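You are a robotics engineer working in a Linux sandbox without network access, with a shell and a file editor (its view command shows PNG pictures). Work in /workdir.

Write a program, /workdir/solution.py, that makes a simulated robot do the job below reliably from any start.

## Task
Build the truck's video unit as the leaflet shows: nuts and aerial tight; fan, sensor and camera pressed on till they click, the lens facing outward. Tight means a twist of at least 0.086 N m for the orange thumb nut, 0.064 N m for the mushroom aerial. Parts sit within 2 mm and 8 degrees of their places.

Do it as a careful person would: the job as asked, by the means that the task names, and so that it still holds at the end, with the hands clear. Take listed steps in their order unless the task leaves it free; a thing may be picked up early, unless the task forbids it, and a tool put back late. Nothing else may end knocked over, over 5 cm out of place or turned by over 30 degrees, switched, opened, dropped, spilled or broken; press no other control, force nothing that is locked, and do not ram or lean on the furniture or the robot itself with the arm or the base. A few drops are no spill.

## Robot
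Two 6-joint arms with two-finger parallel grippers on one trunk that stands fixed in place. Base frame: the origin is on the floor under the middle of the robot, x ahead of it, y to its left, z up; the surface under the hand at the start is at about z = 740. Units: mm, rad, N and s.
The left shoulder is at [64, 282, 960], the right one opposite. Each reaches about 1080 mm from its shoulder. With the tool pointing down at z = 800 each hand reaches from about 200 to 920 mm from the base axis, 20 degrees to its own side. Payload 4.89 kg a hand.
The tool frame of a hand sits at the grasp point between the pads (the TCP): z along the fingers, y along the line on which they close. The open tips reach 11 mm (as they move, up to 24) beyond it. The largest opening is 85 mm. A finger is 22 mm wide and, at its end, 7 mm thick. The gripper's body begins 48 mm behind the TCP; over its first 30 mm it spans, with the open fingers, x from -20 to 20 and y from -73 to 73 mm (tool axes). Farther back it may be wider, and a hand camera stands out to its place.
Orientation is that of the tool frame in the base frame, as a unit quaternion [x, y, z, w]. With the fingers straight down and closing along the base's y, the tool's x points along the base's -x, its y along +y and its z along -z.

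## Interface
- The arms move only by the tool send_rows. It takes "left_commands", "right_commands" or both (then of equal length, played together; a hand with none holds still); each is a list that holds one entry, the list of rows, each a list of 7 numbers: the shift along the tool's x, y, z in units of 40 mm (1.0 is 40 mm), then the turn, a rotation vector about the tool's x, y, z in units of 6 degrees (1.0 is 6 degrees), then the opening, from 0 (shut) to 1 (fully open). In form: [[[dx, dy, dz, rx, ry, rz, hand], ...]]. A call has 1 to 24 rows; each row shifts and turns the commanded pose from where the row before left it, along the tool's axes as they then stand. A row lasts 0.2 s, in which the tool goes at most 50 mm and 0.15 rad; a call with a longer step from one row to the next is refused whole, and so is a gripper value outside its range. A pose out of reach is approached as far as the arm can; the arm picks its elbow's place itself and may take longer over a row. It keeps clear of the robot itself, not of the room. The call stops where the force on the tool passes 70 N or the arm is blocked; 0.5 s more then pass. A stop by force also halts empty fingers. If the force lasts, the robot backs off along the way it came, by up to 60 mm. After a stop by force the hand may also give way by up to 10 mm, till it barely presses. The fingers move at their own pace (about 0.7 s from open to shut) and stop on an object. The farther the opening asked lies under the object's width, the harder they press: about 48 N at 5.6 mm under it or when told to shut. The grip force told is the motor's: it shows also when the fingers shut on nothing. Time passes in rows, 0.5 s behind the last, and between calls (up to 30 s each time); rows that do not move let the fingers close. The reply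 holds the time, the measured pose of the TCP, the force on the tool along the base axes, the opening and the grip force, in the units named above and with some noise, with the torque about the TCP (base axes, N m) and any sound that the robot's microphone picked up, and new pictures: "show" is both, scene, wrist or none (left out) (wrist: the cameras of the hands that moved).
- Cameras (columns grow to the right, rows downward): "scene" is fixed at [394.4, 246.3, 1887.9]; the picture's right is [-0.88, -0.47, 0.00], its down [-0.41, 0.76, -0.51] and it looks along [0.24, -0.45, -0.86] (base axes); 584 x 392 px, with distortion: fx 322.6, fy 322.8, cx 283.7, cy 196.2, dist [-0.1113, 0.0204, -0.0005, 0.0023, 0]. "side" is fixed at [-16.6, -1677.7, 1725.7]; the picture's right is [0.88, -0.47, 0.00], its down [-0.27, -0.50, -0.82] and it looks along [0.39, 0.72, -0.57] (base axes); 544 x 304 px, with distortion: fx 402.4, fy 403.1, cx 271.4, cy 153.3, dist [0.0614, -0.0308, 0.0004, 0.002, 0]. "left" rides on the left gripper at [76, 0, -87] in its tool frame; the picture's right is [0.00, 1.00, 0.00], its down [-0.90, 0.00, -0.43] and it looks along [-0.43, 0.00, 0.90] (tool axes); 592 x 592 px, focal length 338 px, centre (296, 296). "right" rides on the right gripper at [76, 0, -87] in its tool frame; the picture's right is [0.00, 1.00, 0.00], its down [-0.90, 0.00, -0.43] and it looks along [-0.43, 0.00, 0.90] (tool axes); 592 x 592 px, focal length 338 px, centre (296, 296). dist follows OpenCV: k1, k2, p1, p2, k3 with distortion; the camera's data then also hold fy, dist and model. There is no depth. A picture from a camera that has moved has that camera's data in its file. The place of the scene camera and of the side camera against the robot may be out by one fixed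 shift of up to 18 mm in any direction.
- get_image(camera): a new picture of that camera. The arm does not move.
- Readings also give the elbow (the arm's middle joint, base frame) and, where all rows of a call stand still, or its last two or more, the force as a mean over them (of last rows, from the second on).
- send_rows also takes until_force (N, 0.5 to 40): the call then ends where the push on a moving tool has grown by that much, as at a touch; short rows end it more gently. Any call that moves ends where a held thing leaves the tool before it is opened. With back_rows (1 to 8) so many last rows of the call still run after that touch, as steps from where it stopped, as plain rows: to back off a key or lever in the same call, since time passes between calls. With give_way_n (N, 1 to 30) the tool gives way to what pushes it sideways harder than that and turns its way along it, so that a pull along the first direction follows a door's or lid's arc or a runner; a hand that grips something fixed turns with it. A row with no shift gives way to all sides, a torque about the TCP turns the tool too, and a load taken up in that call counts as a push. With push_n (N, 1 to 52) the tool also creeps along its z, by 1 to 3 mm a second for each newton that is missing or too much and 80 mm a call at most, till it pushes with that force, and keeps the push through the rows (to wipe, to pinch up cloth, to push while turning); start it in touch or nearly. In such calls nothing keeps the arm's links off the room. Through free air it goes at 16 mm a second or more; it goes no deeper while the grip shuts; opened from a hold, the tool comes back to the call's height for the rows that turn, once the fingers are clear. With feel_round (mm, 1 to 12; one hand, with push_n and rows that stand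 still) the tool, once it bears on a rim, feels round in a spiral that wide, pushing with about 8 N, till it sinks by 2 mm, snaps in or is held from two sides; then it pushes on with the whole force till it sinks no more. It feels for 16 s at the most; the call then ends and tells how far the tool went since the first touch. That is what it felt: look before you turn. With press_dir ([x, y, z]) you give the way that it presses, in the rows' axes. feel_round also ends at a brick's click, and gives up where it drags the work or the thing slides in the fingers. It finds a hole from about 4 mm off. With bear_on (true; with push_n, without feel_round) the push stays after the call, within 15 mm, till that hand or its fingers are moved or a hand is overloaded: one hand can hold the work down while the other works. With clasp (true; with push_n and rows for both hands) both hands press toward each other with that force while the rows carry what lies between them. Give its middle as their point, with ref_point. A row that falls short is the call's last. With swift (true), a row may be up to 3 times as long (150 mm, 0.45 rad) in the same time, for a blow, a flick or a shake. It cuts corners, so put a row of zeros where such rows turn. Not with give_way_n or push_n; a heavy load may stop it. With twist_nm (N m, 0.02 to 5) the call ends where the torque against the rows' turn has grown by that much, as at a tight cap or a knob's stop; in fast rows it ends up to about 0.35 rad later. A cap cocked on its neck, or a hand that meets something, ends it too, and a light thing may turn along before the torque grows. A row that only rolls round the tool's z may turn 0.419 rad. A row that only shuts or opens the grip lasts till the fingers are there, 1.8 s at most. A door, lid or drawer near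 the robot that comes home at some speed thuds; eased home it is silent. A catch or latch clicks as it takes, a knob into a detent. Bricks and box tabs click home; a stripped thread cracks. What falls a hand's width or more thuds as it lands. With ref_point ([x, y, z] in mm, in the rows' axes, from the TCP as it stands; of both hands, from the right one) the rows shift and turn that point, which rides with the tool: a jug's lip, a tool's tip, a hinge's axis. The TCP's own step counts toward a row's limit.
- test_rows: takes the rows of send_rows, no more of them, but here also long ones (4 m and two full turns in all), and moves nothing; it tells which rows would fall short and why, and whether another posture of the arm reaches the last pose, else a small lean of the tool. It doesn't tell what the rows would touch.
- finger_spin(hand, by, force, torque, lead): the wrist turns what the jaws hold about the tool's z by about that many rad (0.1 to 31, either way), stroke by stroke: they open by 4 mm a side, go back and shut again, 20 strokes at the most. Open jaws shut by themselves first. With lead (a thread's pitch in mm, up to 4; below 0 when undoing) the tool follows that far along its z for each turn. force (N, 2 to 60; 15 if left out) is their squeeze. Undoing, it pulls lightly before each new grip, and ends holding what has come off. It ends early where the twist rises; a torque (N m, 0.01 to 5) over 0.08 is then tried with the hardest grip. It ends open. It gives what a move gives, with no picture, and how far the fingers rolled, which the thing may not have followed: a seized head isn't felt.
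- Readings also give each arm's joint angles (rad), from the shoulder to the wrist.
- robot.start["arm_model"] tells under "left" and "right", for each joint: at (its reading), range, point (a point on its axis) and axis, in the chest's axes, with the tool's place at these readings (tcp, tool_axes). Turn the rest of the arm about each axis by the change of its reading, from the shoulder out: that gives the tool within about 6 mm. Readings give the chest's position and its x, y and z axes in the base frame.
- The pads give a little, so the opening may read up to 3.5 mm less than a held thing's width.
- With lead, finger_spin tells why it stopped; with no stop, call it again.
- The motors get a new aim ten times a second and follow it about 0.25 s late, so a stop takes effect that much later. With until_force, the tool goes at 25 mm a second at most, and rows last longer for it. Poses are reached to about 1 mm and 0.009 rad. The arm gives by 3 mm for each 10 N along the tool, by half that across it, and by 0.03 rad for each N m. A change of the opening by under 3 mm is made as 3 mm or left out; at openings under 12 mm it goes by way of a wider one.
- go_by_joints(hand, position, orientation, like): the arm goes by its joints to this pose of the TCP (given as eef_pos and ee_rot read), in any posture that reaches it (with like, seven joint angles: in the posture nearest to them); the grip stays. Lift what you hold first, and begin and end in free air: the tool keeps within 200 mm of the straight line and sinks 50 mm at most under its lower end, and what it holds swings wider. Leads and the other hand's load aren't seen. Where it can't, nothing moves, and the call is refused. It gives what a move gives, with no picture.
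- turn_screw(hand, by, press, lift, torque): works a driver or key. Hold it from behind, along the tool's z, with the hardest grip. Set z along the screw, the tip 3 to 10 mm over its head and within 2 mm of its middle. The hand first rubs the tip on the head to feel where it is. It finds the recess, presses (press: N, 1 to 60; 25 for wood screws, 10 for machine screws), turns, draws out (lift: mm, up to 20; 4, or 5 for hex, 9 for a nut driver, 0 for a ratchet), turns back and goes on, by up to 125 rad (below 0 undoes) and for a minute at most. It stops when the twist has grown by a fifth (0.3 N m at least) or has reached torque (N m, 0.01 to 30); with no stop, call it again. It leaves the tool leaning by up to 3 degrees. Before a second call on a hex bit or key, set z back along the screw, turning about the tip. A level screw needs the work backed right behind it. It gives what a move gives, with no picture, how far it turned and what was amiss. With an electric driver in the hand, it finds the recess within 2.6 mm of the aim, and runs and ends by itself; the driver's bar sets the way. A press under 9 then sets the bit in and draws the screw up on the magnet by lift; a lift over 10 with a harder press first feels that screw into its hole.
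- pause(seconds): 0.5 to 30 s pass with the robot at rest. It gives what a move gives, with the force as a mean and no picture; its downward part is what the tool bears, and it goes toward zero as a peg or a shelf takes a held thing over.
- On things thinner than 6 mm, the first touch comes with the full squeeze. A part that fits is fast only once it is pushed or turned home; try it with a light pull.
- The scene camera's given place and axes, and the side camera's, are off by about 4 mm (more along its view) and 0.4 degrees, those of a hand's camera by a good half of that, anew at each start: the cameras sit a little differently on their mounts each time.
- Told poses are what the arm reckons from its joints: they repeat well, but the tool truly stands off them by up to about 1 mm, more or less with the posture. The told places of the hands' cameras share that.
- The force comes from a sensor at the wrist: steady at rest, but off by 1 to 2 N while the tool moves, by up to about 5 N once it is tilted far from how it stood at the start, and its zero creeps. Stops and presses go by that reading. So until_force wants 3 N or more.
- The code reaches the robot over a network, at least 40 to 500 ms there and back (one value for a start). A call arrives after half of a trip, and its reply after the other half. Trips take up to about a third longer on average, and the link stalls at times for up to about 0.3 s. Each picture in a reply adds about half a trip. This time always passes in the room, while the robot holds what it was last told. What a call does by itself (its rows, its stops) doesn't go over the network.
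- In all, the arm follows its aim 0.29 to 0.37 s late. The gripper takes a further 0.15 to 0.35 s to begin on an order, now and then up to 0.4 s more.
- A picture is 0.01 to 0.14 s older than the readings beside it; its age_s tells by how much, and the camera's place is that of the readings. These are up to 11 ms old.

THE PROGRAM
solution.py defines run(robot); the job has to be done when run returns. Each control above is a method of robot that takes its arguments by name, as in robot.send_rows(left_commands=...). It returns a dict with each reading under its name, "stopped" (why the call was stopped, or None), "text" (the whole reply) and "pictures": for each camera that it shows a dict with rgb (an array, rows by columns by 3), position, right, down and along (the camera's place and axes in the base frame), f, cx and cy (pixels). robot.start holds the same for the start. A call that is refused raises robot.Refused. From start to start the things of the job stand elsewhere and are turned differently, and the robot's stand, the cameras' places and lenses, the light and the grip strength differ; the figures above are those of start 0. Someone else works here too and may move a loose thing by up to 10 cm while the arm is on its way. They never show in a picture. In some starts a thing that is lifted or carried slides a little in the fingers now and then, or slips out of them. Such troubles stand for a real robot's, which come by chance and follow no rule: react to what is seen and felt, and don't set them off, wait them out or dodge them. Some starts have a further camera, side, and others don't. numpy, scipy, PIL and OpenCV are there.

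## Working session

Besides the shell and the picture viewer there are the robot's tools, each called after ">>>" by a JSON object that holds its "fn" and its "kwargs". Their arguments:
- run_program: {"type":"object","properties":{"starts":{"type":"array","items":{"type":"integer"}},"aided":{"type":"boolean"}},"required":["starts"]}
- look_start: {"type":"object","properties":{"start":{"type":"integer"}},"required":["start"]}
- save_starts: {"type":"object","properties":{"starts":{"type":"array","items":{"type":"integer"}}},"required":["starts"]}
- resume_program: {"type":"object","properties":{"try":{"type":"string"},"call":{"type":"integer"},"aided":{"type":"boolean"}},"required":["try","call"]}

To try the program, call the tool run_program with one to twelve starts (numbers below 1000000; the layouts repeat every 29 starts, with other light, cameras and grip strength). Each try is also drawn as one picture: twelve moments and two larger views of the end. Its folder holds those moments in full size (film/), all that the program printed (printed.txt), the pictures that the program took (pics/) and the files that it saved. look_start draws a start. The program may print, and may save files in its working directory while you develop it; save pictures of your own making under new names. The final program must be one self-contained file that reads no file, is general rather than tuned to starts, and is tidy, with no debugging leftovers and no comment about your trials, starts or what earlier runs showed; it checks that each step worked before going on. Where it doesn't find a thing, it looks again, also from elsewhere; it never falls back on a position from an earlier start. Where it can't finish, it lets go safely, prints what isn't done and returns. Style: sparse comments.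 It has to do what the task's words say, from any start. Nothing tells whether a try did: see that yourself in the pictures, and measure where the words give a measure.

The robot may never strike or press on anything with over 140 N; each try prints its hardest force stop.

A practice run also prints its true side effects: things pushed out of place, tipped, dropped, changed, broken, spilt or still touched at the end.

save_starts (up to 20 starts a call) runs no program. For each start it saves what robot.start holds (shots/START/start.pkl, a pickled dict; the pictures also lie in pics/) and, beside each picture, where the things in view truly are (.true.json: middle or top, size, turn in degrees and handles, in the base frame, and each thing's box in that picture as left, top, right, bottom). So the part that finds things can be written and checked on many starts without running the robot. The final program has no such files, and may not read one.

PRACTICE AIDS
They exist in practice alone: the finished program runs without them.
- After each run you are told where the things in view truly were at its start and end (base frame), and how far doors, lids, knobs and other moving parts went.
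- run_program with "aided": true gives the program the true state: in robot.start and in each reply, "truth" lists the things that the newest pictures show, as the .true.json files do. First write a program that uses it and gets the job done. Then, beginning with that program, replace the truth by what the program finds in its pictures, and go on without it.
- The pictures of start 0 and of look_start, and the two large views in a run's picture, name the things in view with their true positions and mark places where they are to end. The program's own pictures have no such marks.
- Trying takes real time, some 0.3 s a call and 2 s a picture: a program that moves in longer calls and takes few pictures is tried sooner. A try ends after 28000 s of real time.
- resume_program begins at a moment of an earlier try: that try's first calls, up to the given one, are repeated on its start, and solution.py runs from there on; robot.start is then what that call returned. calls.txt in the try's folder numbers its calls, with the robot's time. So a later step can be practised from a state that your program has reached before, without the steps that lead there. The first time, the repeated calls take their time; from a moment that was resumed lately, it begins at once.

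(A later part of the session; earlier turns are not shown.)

>>> {"fn": "run_program", "kwargs": {"starts": [0,3,6,12,13,16,19,20,21,26], "aided": true}}

```text
start 0: the program ran to its end; ended at 114 s after 111 calls; force stops 0; side effects: none; picture: runs/007_start0/film.png
truly, at the start (base frame, mm): red grommet middle [583.0, 67.0, 745.0], turned -33.0 degrees; brass standoff middle [617.0, -99.0, 753.0], turned 111.0 degrees; red grommet middle [850.0, 45.0, 745.0], turned -93.0 degrees; brass standoff middle [739.0, 161.0, 753.0], turned -113.0 degrees; red grommet middle [735.0, 232.0, 751.0], turned -102.0 degrees; brass standoff middle [582.0, -37.0, 747.0], turned 39.0 degrees; red grommet middle [683.0, 255.0, 751.0], turned -117.0 degrees; brass standoff middle [756.0, -184.0, 753.0], turned -20.0 degrees; green power board middle [594.0, 195.0, 751.0], turned 1.0 degrees; purple transmitter board middle [803.0, -112.0, 756.0], turned -171.0 degrees; orange thumb nut middle [835.0, 184.0, 750.0], turned 26.0 degrees; orange thumb nut middle [788.0, -170.0, 754.0], turned -3.0 degrees; round fan middle [684.0, 166.0, 751.0], turned 177.0 degrees; white camera middle [723.0, 280.0, 760.0], turned 127.0 degrees; yellow position sensor middle [836.0, 90.0, 750.0], turned 49.0 degrees; mushroom aerial middle [876.0, -19.0, 749.0], turned -171.0 degrees
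truly, at the end (base frame, mm): brass standoff middle [617.0, -99.0, 753.0], turned 111.0 degrees; red grommet middle [850.0, 45.0, 745.0], turned -93.0 degrees; brass standoff middle [739.0, 161.0, 753.0], turned -113.0 degrees; brass standoff middle [582.0, -37.0, 747.0], turned 39.0 degrees; green power board middle [594.0, 195.0, 751.0], turned 1.0 degrees; purple transmitter board middle [803.0, -112.0, 756.0], turned -171.0 degrees; orange thumb nut middle [835.0, 184.0, 750.0], turned 26.0 degrees; round fan middle [684.0, 166.0, 751.0], turned 177.0 degrees; white camera middle [723.0, 280.0, 760.0], turned 127.0 degrees; yellow position sensor middle [836.0, 90.0, 750.0], turned 49.0 degrees; mushroom aerial middle [876.0, -19.0, 749.0], turned -171.0 degrees; caddy middle [632.0, 417.0, 757.0], turned -90.0 degrees; folded club t-shirt middle [651.0, -328.0, 771.0], turned -89.0 degrees; folded club t-shirt middle [649.0, -336.0, 750.0], turned -91.0 degrees

start 3: the program ran to its end; ended at 108 s after 111 calls; force stops 0; side effects: none; picture: runs/007_start3/film.png
truly, at the start (base frame, mm): red grommet middle [820.0, 39.0, 751.0], turned 127.0 degrees; brass standoff middle [846.0, 83.0, 747.0], turned -3.0 degrees; red grommet middle [822.0, 227.0, 751.0], turned -128.0 degrees; brass standoff middle [786.0, 10.0, 753.0], turned -12.0 degrees; red grommet middle [625.0, 317.0, 745.0], turned -169.0 degrees; brass standoff middle [842.0, -112.0, 747.0], turned -169.0 degrees; red grommet middle [584.0, 227.0, 745.0], turned -130.0 degrees; brass standoff middle [766.0, 57.0, 753.0], turned -102.0 degrees; green power board middle [691.0, 290.0, 752.0], turned -2.0 degrees; purple transmitter board middle [606.0, 61.0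, 756.0], turned 176.0 degrees; orange thumb nut middle [850.0, 188.0, 748.0], turned -84.0 degrees; orange thumb nut middle [611.0, -76.0, 754.0], turned -50.0 degrees; round fan middle [721.0, 213.0, 751.0], turned -142.0 degrees; white camera middle [595.0, 169.0, 758.0], turned -62.0 degrees; yellow position sensor middle [818.0, -50.0, 753.0], turned 159.0 degrees; mushroom aerial middle [675.0, -60.0, 755.0], turned 127.0 degrees
truly, at the end (base frame, mm): red grommet middle [820.0, 39.0, 751.0], turned 127.0 degrees; brass standoff middle [846.0, 83.0, 747.0], turned -3.0 degrees; red grommet middle [822.0, 227.0, 751.0], turned -128.0 degrees; brass standoff middle [786.0, 10.0, 753.0], turned -12.0 degrees; green power board middle [691.0, 290.0, 752.0], turned -2.0 degrees; purple transmitter board middle [606.0, 61.0, 756.0], turned 176.0 degrees; orange thumb nut middle [850.0, 188.0, 748.0], turned -84.0 degrees; orange thumb nut middle [611.0, -76.0, 754.0], turned -50.0 degrees; round fan middle [721.0, 213.0, 751.0], turned -142.0 degrees; white camera middle [595.0, 169.0, 758.0], turned -62.0 degrees; yellow position sensor middle [818.0, -50.0, 753.0], turned 159.0 degrees; mushroom aerial middle [675.0, -60.0, 755.0], turned 127.0 degrees; caddy middle [632.0, 417.0, 757.0], turned -90.0 degrees; folded club t-shirt middle [651.0, -328.0, 771.0], turned -89.0 degrees; folded club t-shirt middle [649.0, -336.0, 750.0], turned -91.0 degrees

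start 6: the program ran to its end; ended at 148 s after 111 calls; force stops 0; side effects: none; picture: runs/007_start6/film.png
truly, at the start (base frame, mm): red grommet middle [681.0, 315.0, 746.0], turned 178.0 degrees; brass standoff middle [652.0, -169.0, 753.0], turned 59.0 degrees; red grommet middle [734.0, 227.0, 746.0], turned -90.0 degrees; brass standoff middle [482.0, -78.0, 747.0], turned -114.0 degrees; red grommet middle [555.0, -129.0, 751.0], turned 70.0 degrees; brass standoff middle [691.0, -62.0, 753.0], turned 107.0 degrees; red grommet middle [680.0, -17.0, 751.0], turned -178.0 degrees; brass standoff middle [652.0, -78.0, 753.0], turned 146.0 degrees; green power board middle [616.0, 272.0, 752.0], turned -154.0 degrees; purple transmitter board middle [529.0, 51.0, 756.0], turned -40.0 degrees; orange thumb nut middle [737.0, 293.0, 750.0], turned -31.0 degrees; orange thumb nut middle [748.0, 35.0, 748.0], turned -27.0 degrees; round fan middle [737.0, 175.0, 749.0], turned -156.0 degrees; white camera middle [494.0, 195.0, 758.0], turned 169.0 degrees; yellow position sensor middle [499.0, -174.0, 752.0], turned 109.0 degrees; mushroom aerial middle [691.0, 114.0, 756.0], turned -24.0 degrees
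truly, at the end (base frame, mm): brass standoff middle [652.0, -169.0, 753.0], turned 59.0 degrees; red grommet middle [734.0, 227.0, 746.0], turned -90.0 degrees; brass standoff middle [482.0, -78.0, 747.0], turned -114.0 degrees; red grommet middle [555.0, -129.0, 751.0], turned 70.0 degrees; brass standoff middle [691.0, -62.0, 753.0], turned 107.0 degrees; red grommet middle [680.0, -17.0, 751.0], turned -178.0 degrees; brass standoff middle [652.0, -78.0, 753.0], turned 146.0 degrees; green power board middle [616.0, 272.0, 752.0], turned -154.0 degrees; purple transmitter board middle [529.0, 51.0, 756.0], turned -40.0 degrees; orange thumb nut middle [737.0, 293.0, 750.0], turned -30.0 degrees; orange thumb nut middle [748.0, 35.0, 748.0], turned -27.0 degrees; round fan middle [737.0, 175.0, 749.0], turned -156.0 degrees; white camera middle [494.0, 195.0, 758.0], turned 169.0 degrees; yellow position sensor middle [499.0, -174.0, 752.0], turned 109.0 degrees; mushroom aerial middle [572.0, 179.0, 755.0], turned 39.0 degrees; caddy middle [532.0, 417.0, 757.0], turned -90.0 degrees

start 12: the program ran to its end; ended at 113 s after 111 calls; force stops 0; side effects: none; picture: runs/007_start12/film.png
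truly, at the start (base frame, mm): red grommet middle [712.0, 107.0, 751.0], turned 25.0 degrees; brass standoff middle [890.0, 26.0, 745.0], turned 93.0 degrees; red grommet middle [640.0, -26.0, 746.0], turned -85.0 degrees; brass standoff middle [865.0, -4.0, 753.0], turned 113.0 degrees; red grommet middle [705.0, -29.0, 751.0], turned -94.0 degrees; brass standoff middle [633.0, -112.0, 747.0], turned -134.0 degrees; red grommet middle [670.0, 185.0, 751.0], turned 93.0 degrees; brass standoff middle [723.0, -190.0, 753.0], turned -178.0 degrees; green power board middle [728.0, 202.0, 752.0], turned -27.0 degrees; purple transmitter board middle [638.0, 49.0, 754.0], turned 49.0 degrees; orange thumb nut middle [866.0, 323.0, 748.0], turned -168.0 degrees; orange thumb nut middle [868.0, 240.0, 754.0], turned 77.0 degrees; round fan middle [840.0, 180.0, 751.0], turned -90.0 degrees; white camera middle [635.0, 176.0, 754.0], turned 105.0 degrees; yellow position sensor middle [868.0, -163.0, 753.0], turned -161.0 degrees; mushroom aerial middle [846.0, -48.0, 756.0], turned 145.0 degrees
truly, at the end (base frame, mm): red grommet middle [640.0, -26.0, 746.0], turned -85.0 degrees; red grommet middle [705.0, -29.0, 751.0], turned -94.0 degrees; brass standoff middle [633.0, -112.0, 747.0], turned -134.0 degrees; red grommet middle [670.0, 185.0, 751.0], turned 93.0 degrees; green power board middle [728.0, 202.0, 752.0], turned -27.0 degrees; purple transmitter board middle [638.0, 49.0, 754.0], turned 49.0 degrees; orange thumb nut middle [866.0, 323.0, 748.0], turned -168.0 degrees; orange thumb nut middle [868.0, 240.0, 754.0], turned 77.0 degrees; round fan middle [840.0, 180.0, 751.0], turned -90.0 degrees; white camera middle [635.0, 176.0, 754.0], turned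 105.0 degrees; yellow position sensor middle [868.0, -163.0, 753.0], turned -161.0 degrees; mushroom aerial middle [846.0, -48.0, 756.0], turned 145.0 degrees; caddy middle [682.0, 417.0, 757.0], turned -90.0 degrees; folded club t-shirt middle [701.0, -328.0, 771.0], turned -89.0 degrees; folded club t-shirt middle [699.0, -336.0, 750.0], turned -91.0 degrees

start 13: the program ran to its end; ended at 115 s after 111 calls; force stops 0; side effects: none; picture: runs/007_start13/film.png
truly, at the start (base frame, mm): red grommet middle [759.0, 119.0, 751.0], turned -51.0 degrees; brass standoff middle [788.0, -66.0, 747.0], turned 142.0 degrees; red grommet middle [584.0, -65.0, 751.0], turned -30.0 degrees; brass standoff middle [774.0, 84.0, 753.0], turned 10.0 degrees; red grommet middle [767.0, 251.0, 751.0], turned -120.0 degrees; brass standoff middle [561.0, 108.0, 753.0], turned -64.0 degrees; red grommet middle [765.0, 297.0, 751.0], turned 96.0 degrees; brass standoff middle [787.0, -194.0, 747.0], turned 155.0 degrees; green power board middle [662.0, 201.0, 752.0], turned 8.0 degrees; purple transmitter board middle [644.0, -158.0, 756.0], turned -115.0 degrees; orange thumb nut middle [676.0, -44.0, 754.0], turned 103.0 degrees; orange thumb nut middle [655.0, 258.0, 754.0], turned 167.0 degrees; round fan middle [555.0, -7.0, 751.0], turned -55.0 degrees; white camera middle [750.0, 47.0, 760.0], turned 88.0 degrees; yellow position sensor middle [548.0, -104.0, 751.0], turned -3.0 degrees; mushroom aerial middle [764.0, -136.0, 752.0], turned -78.0 degrees
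truly, at the end (base frame, mm): red grommet middle [759.0, 119.0, 751.0], turned -51.0 degrees; brass standoff middle [788.0, -66.0, 747.0], turned 142.0 degrees; red grommet middle [584.0, -65.0, 751.0], turned -30.0 degrees; brass standoff middle [774.0, 84.0, 753.0], turned 10.0 degrees; green power board middle [662.0, 201.0, 752.0], turned 8.0 degrees; purple transmitter board middle [644.0, -158.0, 756.0], turned -115.0 degrees; orange thumb nut middle [676.0, -44.0, 754.0], turned 103.0 degrees; orange thumb nut middle [655.0, 258.0, 754.0], turned 167.0 degrees; round fan middle [555.0, -7.0, 751.0], turned -55.0 degrees; white camera middle [750.0, 47.0, 760.0], turned 88.0 degrees; yellow position sensor middle [548.0, -104.0, 751.0], turned -3.0 degrees; mushroom aerial middle [764.0, -136.0, 752.0], turned -78.0 degrees; caddy middle [582.0, 417.0, 757.0], turned -90.0 degrees; folded club t-shirt middle [601.0, -328.0, 771.0], turned -89.0 degrees; folded club t-shirt middle [599.0, -336.0, 750.0], turned -91.0 degrees; stopwatch middle [721.0, 437.0, 748.0], turned -82.0 degrees

start 16: the program ran to its end; ended at 140 s after 111 calls; force stops 0; side effects: none; picture: runs/007_start16/film.png
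truly, at the start (base frame, mm): red grommet middle [816.0, 240.0, 751.0], turned 164.0 degrees; brass standoff middle [706.0, -81.0, 753.0], turned -147.0 degrees; red grommet middle [638.0, 306.0, 745.0], turned 45.0 degrees; brass standoff middle [635.0, 239.0, 747.0], turned -46.0 degrees; red grommet middle [822.0, -103.0, 751.0], turned 73.0 degrees; brass standoff middle [859.0, -172.0, 753.0], turned -96.0 degrees; red grommet middle [631.0, -132.0, 745.0], turned 92.0 degrees; brass standoff middle [642.0, 28.0, 745.0], turned -89.0 degrees; green power board middle [876.0, 171.0, 752.0], turned 71.0 degrees; purple transmitter board middle [718.0, -143.0, 756.0], turned -76.0 degrees; orange thumb nut middle [660.0, 125.0, 754.0], turned -26.0 degrees; orange thumb nut middle [855.0, 251.0, 754.0], turned 42.0 degrees; round fan middle [880.0, -36.0, 751.0], turned 44.0 degrees; white camera middle [749.0, 316.0, 761.0], turned 90.0 degrees; yellow position sensor middle [805.0, -168.0, 753.0], turned -144.0 degrees; mushroom aerial middle [695.0, 20.0, 755.0], turned 68.0 degrees
truly, at the end (base frame, mm): red grommet middle [816.0, 240.0, 751.0], turned 164.0 degrees; brass standoff middle [706.0, -81.0, 753.0], turned -147.0 degrees; red grommet middle [631.0, -132.0, 745.0], turned 92.0 degrees; green power board middle [876.0, 171.0, 752.0], turned 71.0 degrees; purple transmitter board middle [718.0, -143.0, 756.0], turned -76.0 degrees; orange thumb nut middle [855.0, 251.0, 754.0], turned 42.0 degrees; round fan middle [880.0, -36.0, 751.0], turned 44.0 degrees; white camera middle [749.0, 316.0, 761.0], turned 90.0 degrees; yellow position sensor middle [805.0, -168.0, 753.0], turned -144.0 degrees; mushroom aerial middle [695.0, 20.0, 755.0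], turned 68.0 degrees; caddy middle [682.0, 417.0, 757.0], turned -90.0 degrees; folded club t-shirt middle [701.0, -328.0, 771.0], turned -89.0 degrees; folded club t-shirt middle [699.0, -336.0, 750.0], turned -91.0 degrees

start 19: the program ran to its end; ended at 105 s after 111 calls; force stops 0; side effects: none; picture: runs/007_start19/film.png
truly, at the start (base frame, mm): red grommet middle [729.0, 208.0, 751.0], turned -130.0 degrees; brass standoff middle [733.0, 296.0, 753.0], turned 77.0 degrees; red grommet middle [622.0, 71.0, 751.0], turned -41.0 degrees; brass standoff middle [849.0, -82.0, 747.0], turned 139.0 degrees; red grommet middle [776.0, 142.0, 751.0], turned 48.0 degrees; brass standoff middle [822.0, 132.0, 753.0], turned 152.0 degrees; red grommet middle [627.0, 111.0, 751.0], turned -132.0 degrees; brass standoff middle [774.0, 72.0, 753.0], turned -177.0 degrees; green power board middle [580.0, 212.0, 750.0], turned 129.0 degrees; purple transmitter board middle [604.0, -8.0, 756.0], turned -174.0 degrees; orange thumb nut middle [849.0, -19.0, 748.0], turned 35.0 degrees; orange thumb nut middle [856.0, 179.0, 748.0], turned -175.0 degrees; round fan middle [737.0, -72.0, 751.0], turned 48.0 degrees; white camera middle [771.0, 193.0, 760.0], turned -108.0 degrees; yellow position sensor middle [599.0, -99.0, 752.0], turned 86.0 degrees; mushroom aerial middle [824.0, -168.0, 753.0], turned 47.0 degrees
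truly, at the end (base frame, mm): red grommet middle [729.0, 208.0, 751.0], turned -130.0 degrees; brass standoff middle [733.0, 296.0, 753.0], turned 77.0 degrees; red grommet middle [776.0, 142.0, 751.0], turned 48.0 degrees; brass standoff middle [822.0, 132.0, 753.0], turned 152.0 degrees; green power board middle [580.0, 212.0, 750.0], turned 129.0 degrees; purple transmitter board middle [604.0, -8.0, 756.0], turned -174.0 degrees; orange thumb nut middle [849.0, -19.0, 748.0], turned 35.0 degrees; orange thumb nut middle [856.0, 179.0, 748.0], turned -175.0 degrees; round fan middle [737.0, -72.0, 751.0], turned 48.0 degrees; white camera middle [771.0, 193.0, 760.0], turned -108.0 degrees; yellow position sensor middle [599.0, -99.0, 752.0], turned 86.0 degrees; mushroom aerial middle [824.0, -168.0, 753.0], turned 46.0 degrees; caddy middle [632.0, 417.0, 757.0], turned -90.0 degrees; folded club t-shirt middle [651.0, -328.0, 771.0], turned -89.0 degrees; folded club t-shirt middle [649.0, -336.0, 750.0], turned -91.0 degrees

start 20: the program ran to its end; ended at 120 s after 111 calls; force stops 0; side effects: none; picture: runs/007_start20/film.png
truly, at the start (base frame, mm): red grommet middle [793.0, 69.0, 751.0], turned 132.0 degrees; brass standoff middle [747.0, 190.0, 753.0], turned -119.0 degrees; red grommet middle [760.0, 158.0, 751.0], turned -80.0 degrees; brass standoff middle [639.0, 175.0, 753.0], turned -122.0 degrees; red grommet middle [713.0, -86.0, 751.0], turned -32.0 degrees; brass standoff middle [786.0, -191.0, 753.0], turned -116.0 degrees; red grommet middle [776.0, -72.0, 751.0], turned -16.0 degrees; brass standoff middle [835.0, -176.0, 745.0], turned 95.0 degrees; green power board middle [811.0, 271.0, 752.0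], turned -168.0 degrees; purple transmitter board middle [618.0, -139.0, 756.0], turned 146.0 degrees; orange thumb nut middle [697.0, 164.0, 754.0], turned -151.0 degrees; orange thumb nut middle [591.0, 201.0, 748.0], turned -163.0 degrees; round fan middle [830.0, -70.0, 751.0], turned 75.0 degrees; white camera middle [675.0, 312.0, 758.0], turned -148.0 degrees; yellow position sensor middle [753.0, -150.0, 753.0], turned 57.0 degrees; mushroom aerial middle [648.0, 75.0, 755.0], turned -172.0 degrees
truly, at the end (base frame, mm): red grommet middle [793.0, 69.0, 751.0], turned 132.0 degrees; brass standoff middle [747.0, 190.0, 753.0], turned -119.0 degrees; red grommet middle [760.0, 158.0, 751.0], turned -80.0 degrees; brass standoff middle [639.0, 175.0, 753.0], turned -122.0 degrees; red grommet middle [713.0, -86.0, 751.0], turned -32.0 degrees; red grommet middle [776.0, -72.0, 751.0], turned -16.0 degrees; green power board middle [811.0, 271.0, 752.0], turned -168.0 degrees; purple transmitter board middle [618.0, -139.0, 756.0], turned 146.0 degrees; orange thumb nut middle [697.0, 164.0, 754.0], turned -151.0 degrees; orange thumb nut middle [591.0, 201.0, 748.0], turned -163.0 degrees; round fan middle [830.0, -70.0, 751.0], turned 75.0 degrees; white camera middle [675.0, 312.0, 758.0], turned -148.0 degrees; yellow position sensor middle [753.0, -150.0, 753.0], turned 57.0 degrees; mushroom aerial middle [648.0, 75.0, 755.0], turned -172.0 degrees; caddy middle [632.0, 417.0, 757.0], turned -90.0 degrees; folded club t-shirt middle [651.0, -328.0, 771.0], turned -89.0 degrees

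start 21: the program ran to its end; ended at 106 s after 107 calls; force stops 0; side effects: wash basket was pushed out of place; picture: runs/007_start21/film.png
truly, at the start (base frame, mm): red grommet middle [817.0, 234.0, 751.0], turned 155.0 degrees; brass standoff middle [676.0, 176.0, 753.0], turned -16.0 degrees; red grommet middle [701.0, 319.0, 745.0], turned 92.0 degrees; brass standoff middle [815.0, -89.0, 753.0], turned -142.0 degrees; brass standoff middle [717.0, -192.0, 753.0], turned -126.0 degrees; red grommet middle [777.0, 215.0, 751.0], turned -78.0 degrees; brass standoff middle [884.0, -205.0, 745.0], turned 21.0 degrees; green power board middle [756.0, 272.0, 752.0], turned -2.0 degrees; purple transmitter board middle [692.0, 12.0, 756.0], turned -89.0 degrees; orange thumb nut middle [849.0, -167.0, 754.0], turned -97.0 degrees; orange thumb nut middle [663.0, 77.0, 754.0], turned -159.0 degrees; round fan middle [639.0, 242.0, 749.0], turned 153.0 degrees; white camera middle [897.0, 212.0, 754.0], turned 81.0 degrees; yellow position sensor middle [741.0, -56.0, 753.0], turned 159.0 degrees; mushroom aerial middle [720.0, -148.0, 755.0], turned 111.0 degrees; folded club t-shirt middle [701.0, -328.0, 771.0], turned -89.0 degrees
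truly, at the end (base frame, mm): red grommet middle [817.0, 234.0, 751.0], turned 155.0 degrees; red grommet middle [777.0, 215.0, 751.0], turned -78.0 degrees; brass standoff middle [884.0, -205.0, 745.0], turned 21.0 degrees; green power board middle [756.0, 272.0, 752.0], turned -2.0 degrees; purple transmitter board middle [692.0, 12.0, 756.0], turned -89.0 degrees; round fan middle [639.0, 242.0, 749.0], turned 153.0 degrees; white camera middle [897.0, 212.0, 754.0], turned 81.0 degrees; yellow position sensor middle [741.0, -56.0, 753.0], turned 159.0 degrees; mushroom aerial middle [720.0, -148.0, 755.0], turned 111.0 degrees; caddy middle [682.0, 417.0, 757.0], turned -90.0 degrees; folded club t-shirt middle [701.0, -328.0, 771.0], turned -89.0 degrees; folded club t-shirt middle [699.0, -336.0, 750.0], turned -91.0 degrees

start 26: the program ran to its end; ended at 106 s after 111 calls; force stops 0; side effects: none; picture: runs/007_start26/film.png
truly, at the start (base frame, mm): red grommet middle [653.0, 295.0, 751.0], turned 59.0 degrees; brass standoff middle [573.0, 319.0, 745.0], turned -176.0 degrees; red grommet middle [797.0, 266.0, 745.0], turned 158.0 degrees; brass standoff middle [591.0, 121.0, 753.0], turned 138.0 degrees; red grommet middle [542.0, 17.0, 746.0], turned -91.0 degrees; brass standoff middle [798.0, -177.0, 747.0], turned -154.0 degrees; red grommet middle [798.0, 97.0, 745.0], turned -63.0 degrees; brass standoff middle [618.0, -186.0, 753.0], turned -172.0 degrees; green power board middle [650.0, 228.0, 752.0], turned -79.0 degrees; purple transmitter board middle [750.0, -83.0, 756.0], turned 130.0 degrees; orange thumb nut middle [592.0, 209.0, 754.0], turned 37.0 degrees; orange thumb nut middle [641.0,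 -92.0, 754.0], turned 172.0 degrees; round fan middle [593.0, 67.0, 751.0], turned 26.0 degrees; white camera middle [729.0, 241.0, 760.0], turned -48.0 degrees; yellow position sensor middle [789.0, -11.0, 747.0], turned -172.0 degrees; mushroom aerial middle [648.0, -137.0, 755.0], turned 180.0 degrees
truly, at the end (base frame, mm): red grommet middle [798.0, 97.0, 745.0], turned -63.0 degrees; brass standoff middle [618.0, -186.0, 753.0], turned -172.0 degrees; green power board middle [650.0, 228.0, 752.0], turned -79.0 degrees; purple transmitter board middle [750.0, -83.0, 756.0], turned 130.0 degrees; orange thumb nut middle [641.0, -92.0, 754.0], turned 172.0 degrees; round fan middle [593.0, 67.0, 751.0], turned 26.0 degrees; white camera middle [729.0, 241.0, 760.0], turned -48.0 degrees; yellow position sensor middle [789.0, -11.0, 747.0], turned -172.0 degrees; mushroom aerial middle [648.0, -137.0, 755.0], turned 180.0 degrees; caddy middle [582.0, 417.0, 757.0], turned -90.0 degrees; folded club t-shirt middle [601.0, -328.0, 771.0], turned -89.0 degrees; folded club t-shirt middle [599.0, -336.0, 750.0], turned -91.0 degrees; stopwatch middle [721.0, 437.0, 748.0], turned -82.0 degrees; transponder middle [715.0, 360.0, 748.0], turned -102.0 degrees
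```

```bash
cd /workdir; ls runs/007_start0 | head; du -sh runs; df -h . | tail -1
```

```text
calls.txt
data.pkl
film
film.png
pics
printed.txt
solution.py
548M	runs
/dev/vda        252G  2.1G   80G   3% /
```

```bash
cd /workdir
cat > ds.py <<'E'
import pickle,cv2,glob,numpy as np
def load(s,run='007'):
    d=pickle.load(open(f'/workdir/runs/{run}_start{s}/data.pkl','rb'))
    for v in d['data']: v['pic']['rgb']=cv2.imdecode(v['pic'].pop('png'),1)
    return d
S=[0,3,6,12,13,16,19,20,21,26]
E
cat > /tmp/a.py <<'E'
from ds import *
ims=[]
for s in S:
    d=load(s); k=d['known']; M=np.array(k['roof mount']['centre'])
    print(s,M,k['roof mount']['yaw'],[ (n,(np.array(t['centre'])-[M[0],M[1],0]).tolist(),t['size'],t['yaw']) for n,t in k.items() if n in(('wash basket','video unit leaflet') if s else [n]) and t['size'][0]>33])
    ims.append(d['data'][2]['pic']['rgb'][::-1,::-1,::-1])
cv2.imwrite('v/a.png',cv2.resize(np.vstack([np.hstack(ims[:5]),np.hstack(ims[5:])]),None,fx=.66,fy=.66,interpolation=cv2.INTER_AREA))
E
PYTHONPATH=. python3 /tmp/a.py
```

```text
Traceback (most recent call last):
  File "/tmp/a.py", line 1, in <module>
    from ds import *
  File "/workdir/ds.py", line 1, in <module>
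    import pickle,cv2,glob,numpy as np
ModuleNotFoundError: No module named 'cv2'
```

View /workdir/v/a.png

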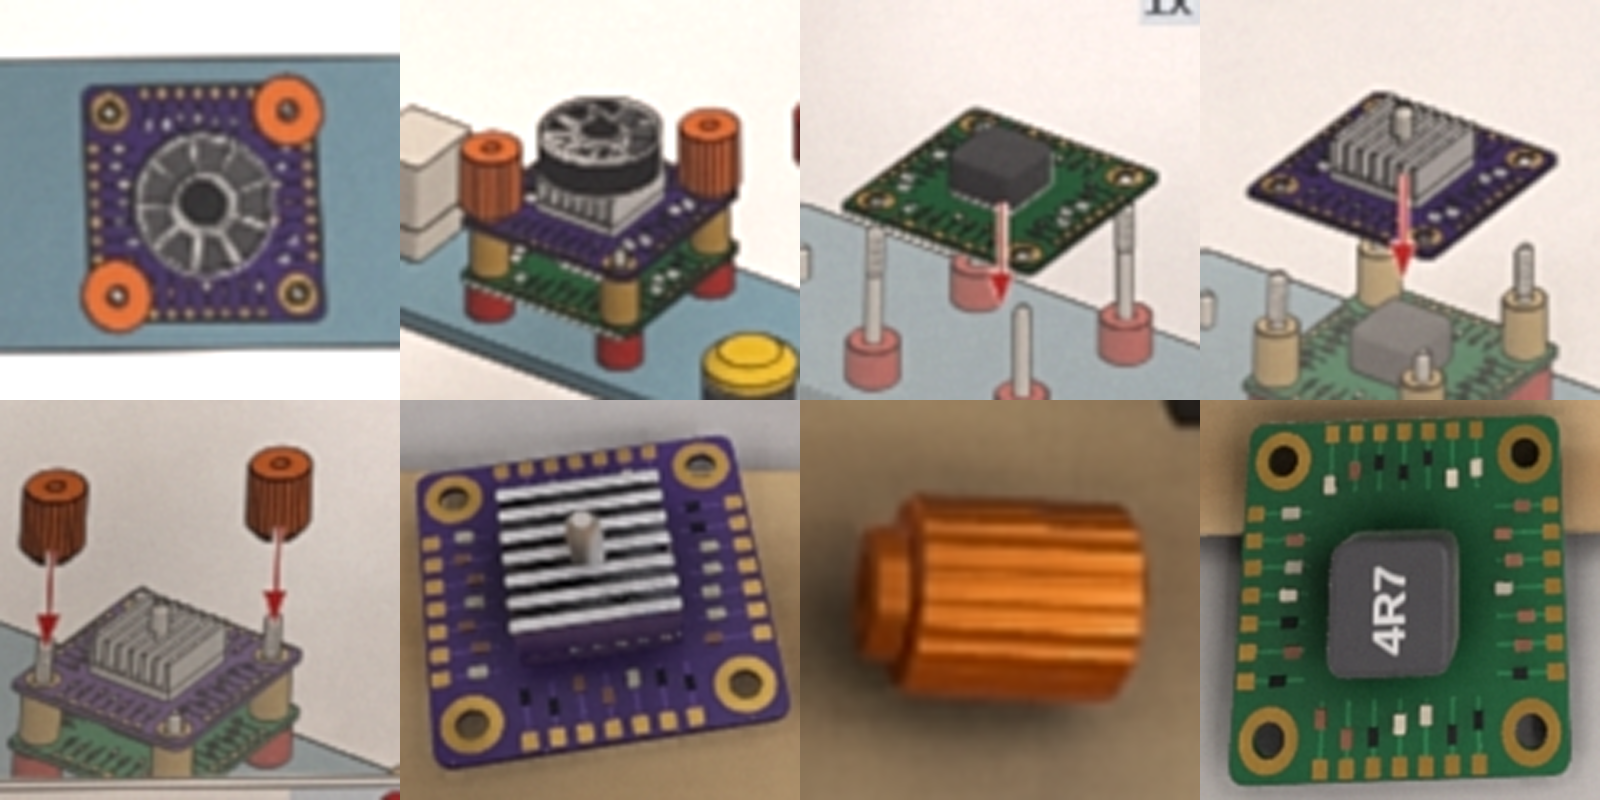

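```bash
cd /workdir; echo $PYTHONPATH; cp /tmp/a.py t.py; python3 t.py; which gcc cc g++; python3 -c "import torch" ; python3 -c "import numba"; python3 -c "import matplotlib; print('mpl')"
```

```text
  File "/workdir/t.py", line 5, in <module>
    print(s,M,k['roof mount']['yaw'],[ (n,(np.array(t['centre'])-[M[0],M[1],0]).tolist(),t['size'],t['yaw']) for n,t in k.items() if n in(('wash basket','video unit leaflet') if s else [n]) and t['size'][0]>33])
                                                                                                                                                                                                  ~^^^^^^^^
KeyError: 'size'
which: no gcc in (/usr/local/sbin:/usr/local/bin:/usr/sbin:/usr/bin:/sbin:/bin)
which: no cc in (/usr/local/sbin:/usr/local/bin:/usr/sbin:/usr/bin:/sbin:/bin)
which: no g++ in (/usr/local/sbin:/usr/local/bin:/usr/sbin:/usr/bin:/sbin:/bin)
Traceback (most recent call last):
  File "<string>", line 1, in <module>
    import torch
ModuleNotFoundError: No module named 'torch'
Traceback (most recent call last):
  File "<string>", line 1, in <module>
    import numba
ModuleNotFoundError: No module named 'numba'
Traceback (most recent call last):
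  File "<string>", line 1, in <module>
    import matplotlib; print('mpl')
    ^^^^^^^^^^^^^^^^^
ModuleNotFoundError: No module named 'matplotlib'
```

View /workdir/v/a.png

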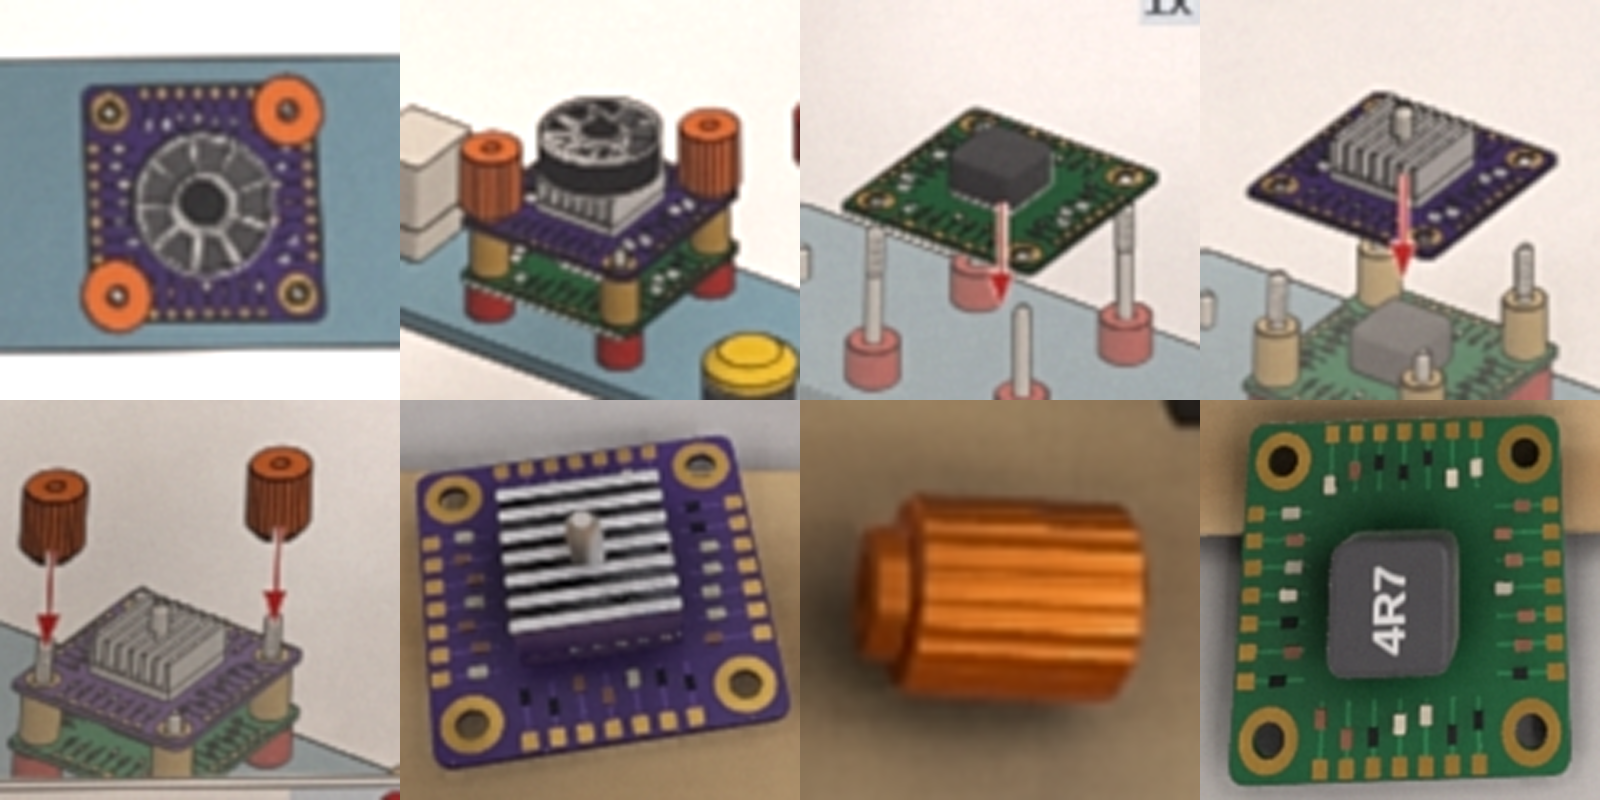

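```bash
cd /workdir; cat > t.py <<'E'
from ds import *
ims=[]
for s in S:
    d=load(s); k=d['known']; M=np.array(k['roof mount']['centre'])
    if s==0:
        for n,t in k.items():
            if 'size' not in t or t['size'][0]>33: print(t)
    print(s,M,k['roof mount']['yaw'],[ (n[:5],(np.array(t['centre'])-[M[0],M[1],0]).tolist(),t['size'],t['yaw']) for n,t in k.items() if n in('wash basket','video unit leaflet') and 'size' in t])
    ims.append(d['data'][2]['pic']['rgb'][::-1,::-1,::-1])
cv2.imwrite('v/a.png',cv2.resize(np.vstack([np.hstack(ims[:5]),np.hstack(ims[5:])]),None,fx=.66,fy=.66,interpolation=cv2.INTER_AREA))
E
python3 t.py
```

```text
{'name': 'green power board', 'centre': [594.0, 195.0, 751.0], 'size': [52.0, 52.0, 13.0], 'yaw': 1.0, 'tilt': 10, 'foot_top_z': [740.0, 762.0]}
{'name': 'purple transmitter board', 'centre': [803.0, -112.0, 756.0], 'size': [52.0, 52.0, 20.0], 'yaw': -171.0, 'tilt': 0, 'foot_top_z': [746.0, 766.0]}
{'name': 'roof mount', 'centre': [715.0, 55.0, 768.0], 'size': [156.0, 64.0, 45.0], 'yaw': -90.0, 'tilt': 0, 'foot_top_z': [746.0, 791.0]}
{'name': 'folded club t-shirt', 'centre': [651.0, -328.0, 771.0], 'size': [215.0, 244.0, 21.0], 'yaw': -89.0, 'tilt': 0, 'foot_top_z': [761.0, 781.0]}
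{'name': 'video kit board', 'centre': [715.0, 55.0, 747.0], 'size': [500.0, 224.0, 14.0], 'yaw': -90.0, 'tilt': 0, 'foot_top_z': [740.0, 754.0]}
{'name': 'video unit leaflet', 'centre': [996.0, 57.0, 873.0], 'size': [420.0, 193.0, 265.0], 'yaw': -89.0, 'tilt': 0, 'foot_top_z': [740.0, 1005.0]}
{'name': 'transponder', 'centre': [765.0, 360.0, 748.0], 'size': [34.0, 26.0, 17.0], 'yaw': -102.0, 'tilt': 0, 'foot_top_z': [740.0, 757.0]}
{'name': 'orange club t-shirt', 'centre': [959.0, -338.0, 778.0], 'corners': [[1059.0, -369.0, 749.0], [1036.0, -247.0, 759.0], [876.0, -297.0, 754.0], [888.0, -445.0, 748.0]], 'top_z': 867.0, 'own_corners': [[953.0, -419.0, 746.0], [938.0, -343.0, 745.0], [1059.0, -325.0, 745.0], [884.0, -397.0, 747.0]], 'lies_open': 0.17, 'neck': [1016.0, -249.0, 745.0]}
{'name': 'washing basket', 'centre': [971.0, -348.0, 782.0], 'size': [290.0, 220.0, 85.0], 'yaw': -2.0, 'tilt': 0, 'foot_top_z': [740.0, 825.0]}
{'name': 'caddy', 'centre': [632.0, 417.0, 757.0], 'size': [160.0, 160.0, 35.0], 'yaw': -90.0, 'tilt': 0, 'foot_top_z': [740.0, 775.0]}
{'name': 'stopwatch', 'centre': [771.0, 437.0, 748.0], 'size': [48.0, 52.0, 17.0], 'yaw': -82.0, 'tilt': 0, 'foot_top_z': [740.0, 757.0]}
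{'name': 'tachometer', 'centre': [860.0, 435.0, 749.0], 'size': [34.0, 64.0, 19.0], 'yaw': -95.0, 'tilt': 0, 'foot_top_z': [740.0, 759.0]}
0 [715.  55. 768.] -90.0 [('video', [281.0, 2.0, 873.0], [420.0, 193.0, 265.0], -89.0)]
3 [715.  55. 768.] -90.0 [('video', [278.0, -30.0, 873.0], [420.0, 193.0, 265.0], -92.0)]
6 [615.  55. 768.] -90.0 [('video', [279.0, 19.0, 873.0], [420.0, 193.0, 265.0], -94.0)]
12 [765.  55. 768.] -90.0 [('video', [262.0, -38.0, 873.0], [420.0, 193.0, 265.0], -91.0)]
13 [665.  55. 768.] -90.0 [('video', [279.0, 50.0, 873.0], [420.0, 193.0, 265.0], -93.0)]
16 [765.  55. 768.] -90.0 [('video', [281.0, 26.0, 873.0], [420.0, 193.0, 265.0], -83.0)]
19 [715.  55. 768.] -90.0 [('video', [278.0, 4.0, 873.0], [420.0, 193.0, 265.0], -86.0)]
20 [715.  55. 768.] -90.0 []
21 [765.  55. 768.] -90.0 [('video', [270.0, 37.0, 873.0], [420.0, 193.0, 265.0], -92.0)]
26 [665.  55. 768.] -90.0 [('video', [298.0, 18.0, 873.0], [420.0, 193.0, 265.0], -95.0)]
```

View /workdir/v/a.png

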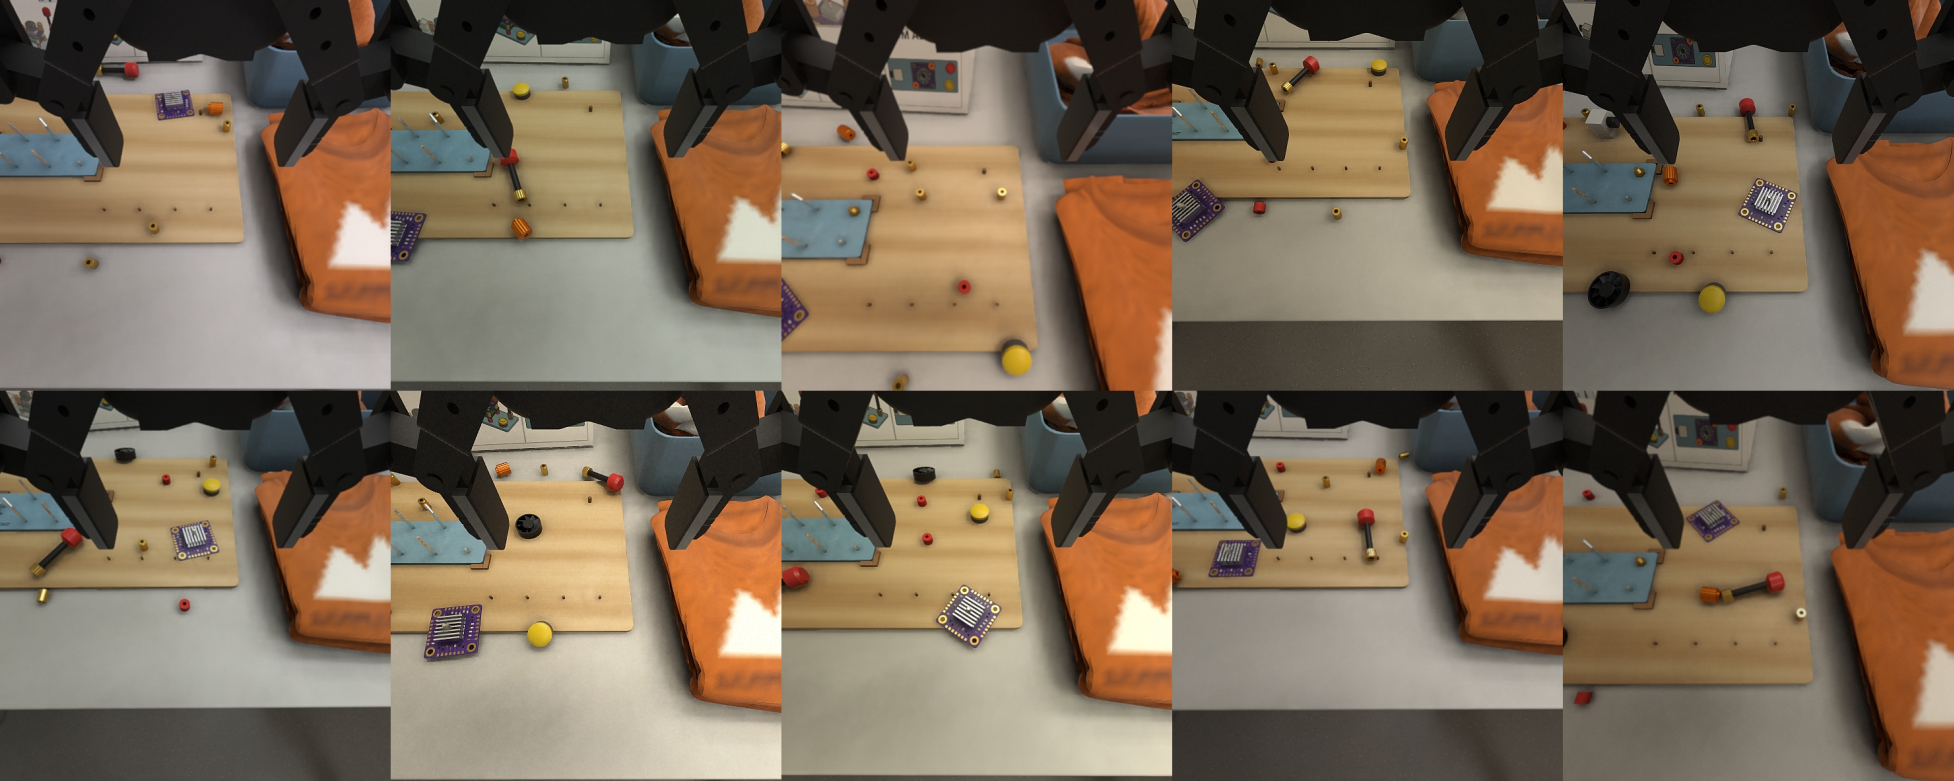

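```bash
cd /workdir; cat >> ds.py <<'E'
def proj(p,X):
    d=np.asarray(X,float)-p['position']; z=d@p['along']
    return np.stack([p['cx']+p['f']*(d@p['right'])/z,p['cy']+p['f']*(d@p['down'])/z],-1),z
def cropat(im,u,h,n):
    A=np.array([[n/(2*h),0,n/2-.5-u[0]*n/(2*h)],[0,n/(2*h),n/2-.5-u[1]*n/(2*h)]])
    return cv2.warpAffine(im,A,(n,n),flags=cv2.INTER_CUBIC)
def grid(ims,cols):
    ims=list(ims)
    while len(ims)%cols: ims.append(ims[0]*0)
    return np.vstack([np.hstack(ims[i:i+cols]) for i in range(0,len(ims),cols)])
E
cat > t.py <<'E'
from ds import *
rows={k:[] for k in('standoff','nut','camera','aerial','fan','sensor','grommet')}
for s in S:
    d=load(s)
    for v in d['data']:
        if not v['tag'].startswith('part'): continue
        _,n,xy=v['tag'].split(':'); k=n.split()[-1]; xy=np.array(eval(xy))
        if k not in rows: continue
        c=[t for t in v['truth'] if t['name']==n]
        if not c: continue
        t=min(c,key=lambda t:np.linalg.norm(np.array(t['centre'][:2])-xy))
        u,z=proj(v['pic'],t['centre'])
        if not(20<u[0]<570 and 20<u[1]<570): continue
        rows[k].append((s,t['tilt'],cropat(v['pic']['rgb'],u,(max(t['size'])*.6+6)*338/z,130)[::-1,::-1,::-1].copy()))
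out=[]
for k,n in(('standoff',36),('nut',24),('camera',24),('aerial',12),('fan',12),('sensor',12),('grommet',12)):
    r=rows[k]; idx=np.linspace(0,len(r)-1,n).round().astype(int) if len(r)>=n else list(range(len(r)))+[0]*(n-len(r))
    for i in idx: cv2.putText(r[i][2],'%d t%d'%r[i][:2],(2,10),0,.35,(0,255,255)); out.append(r[i][2])
cv2.imwrite('v/a.png',grid(out,12))
E
python3 t.py
```

```text
(no output)
```

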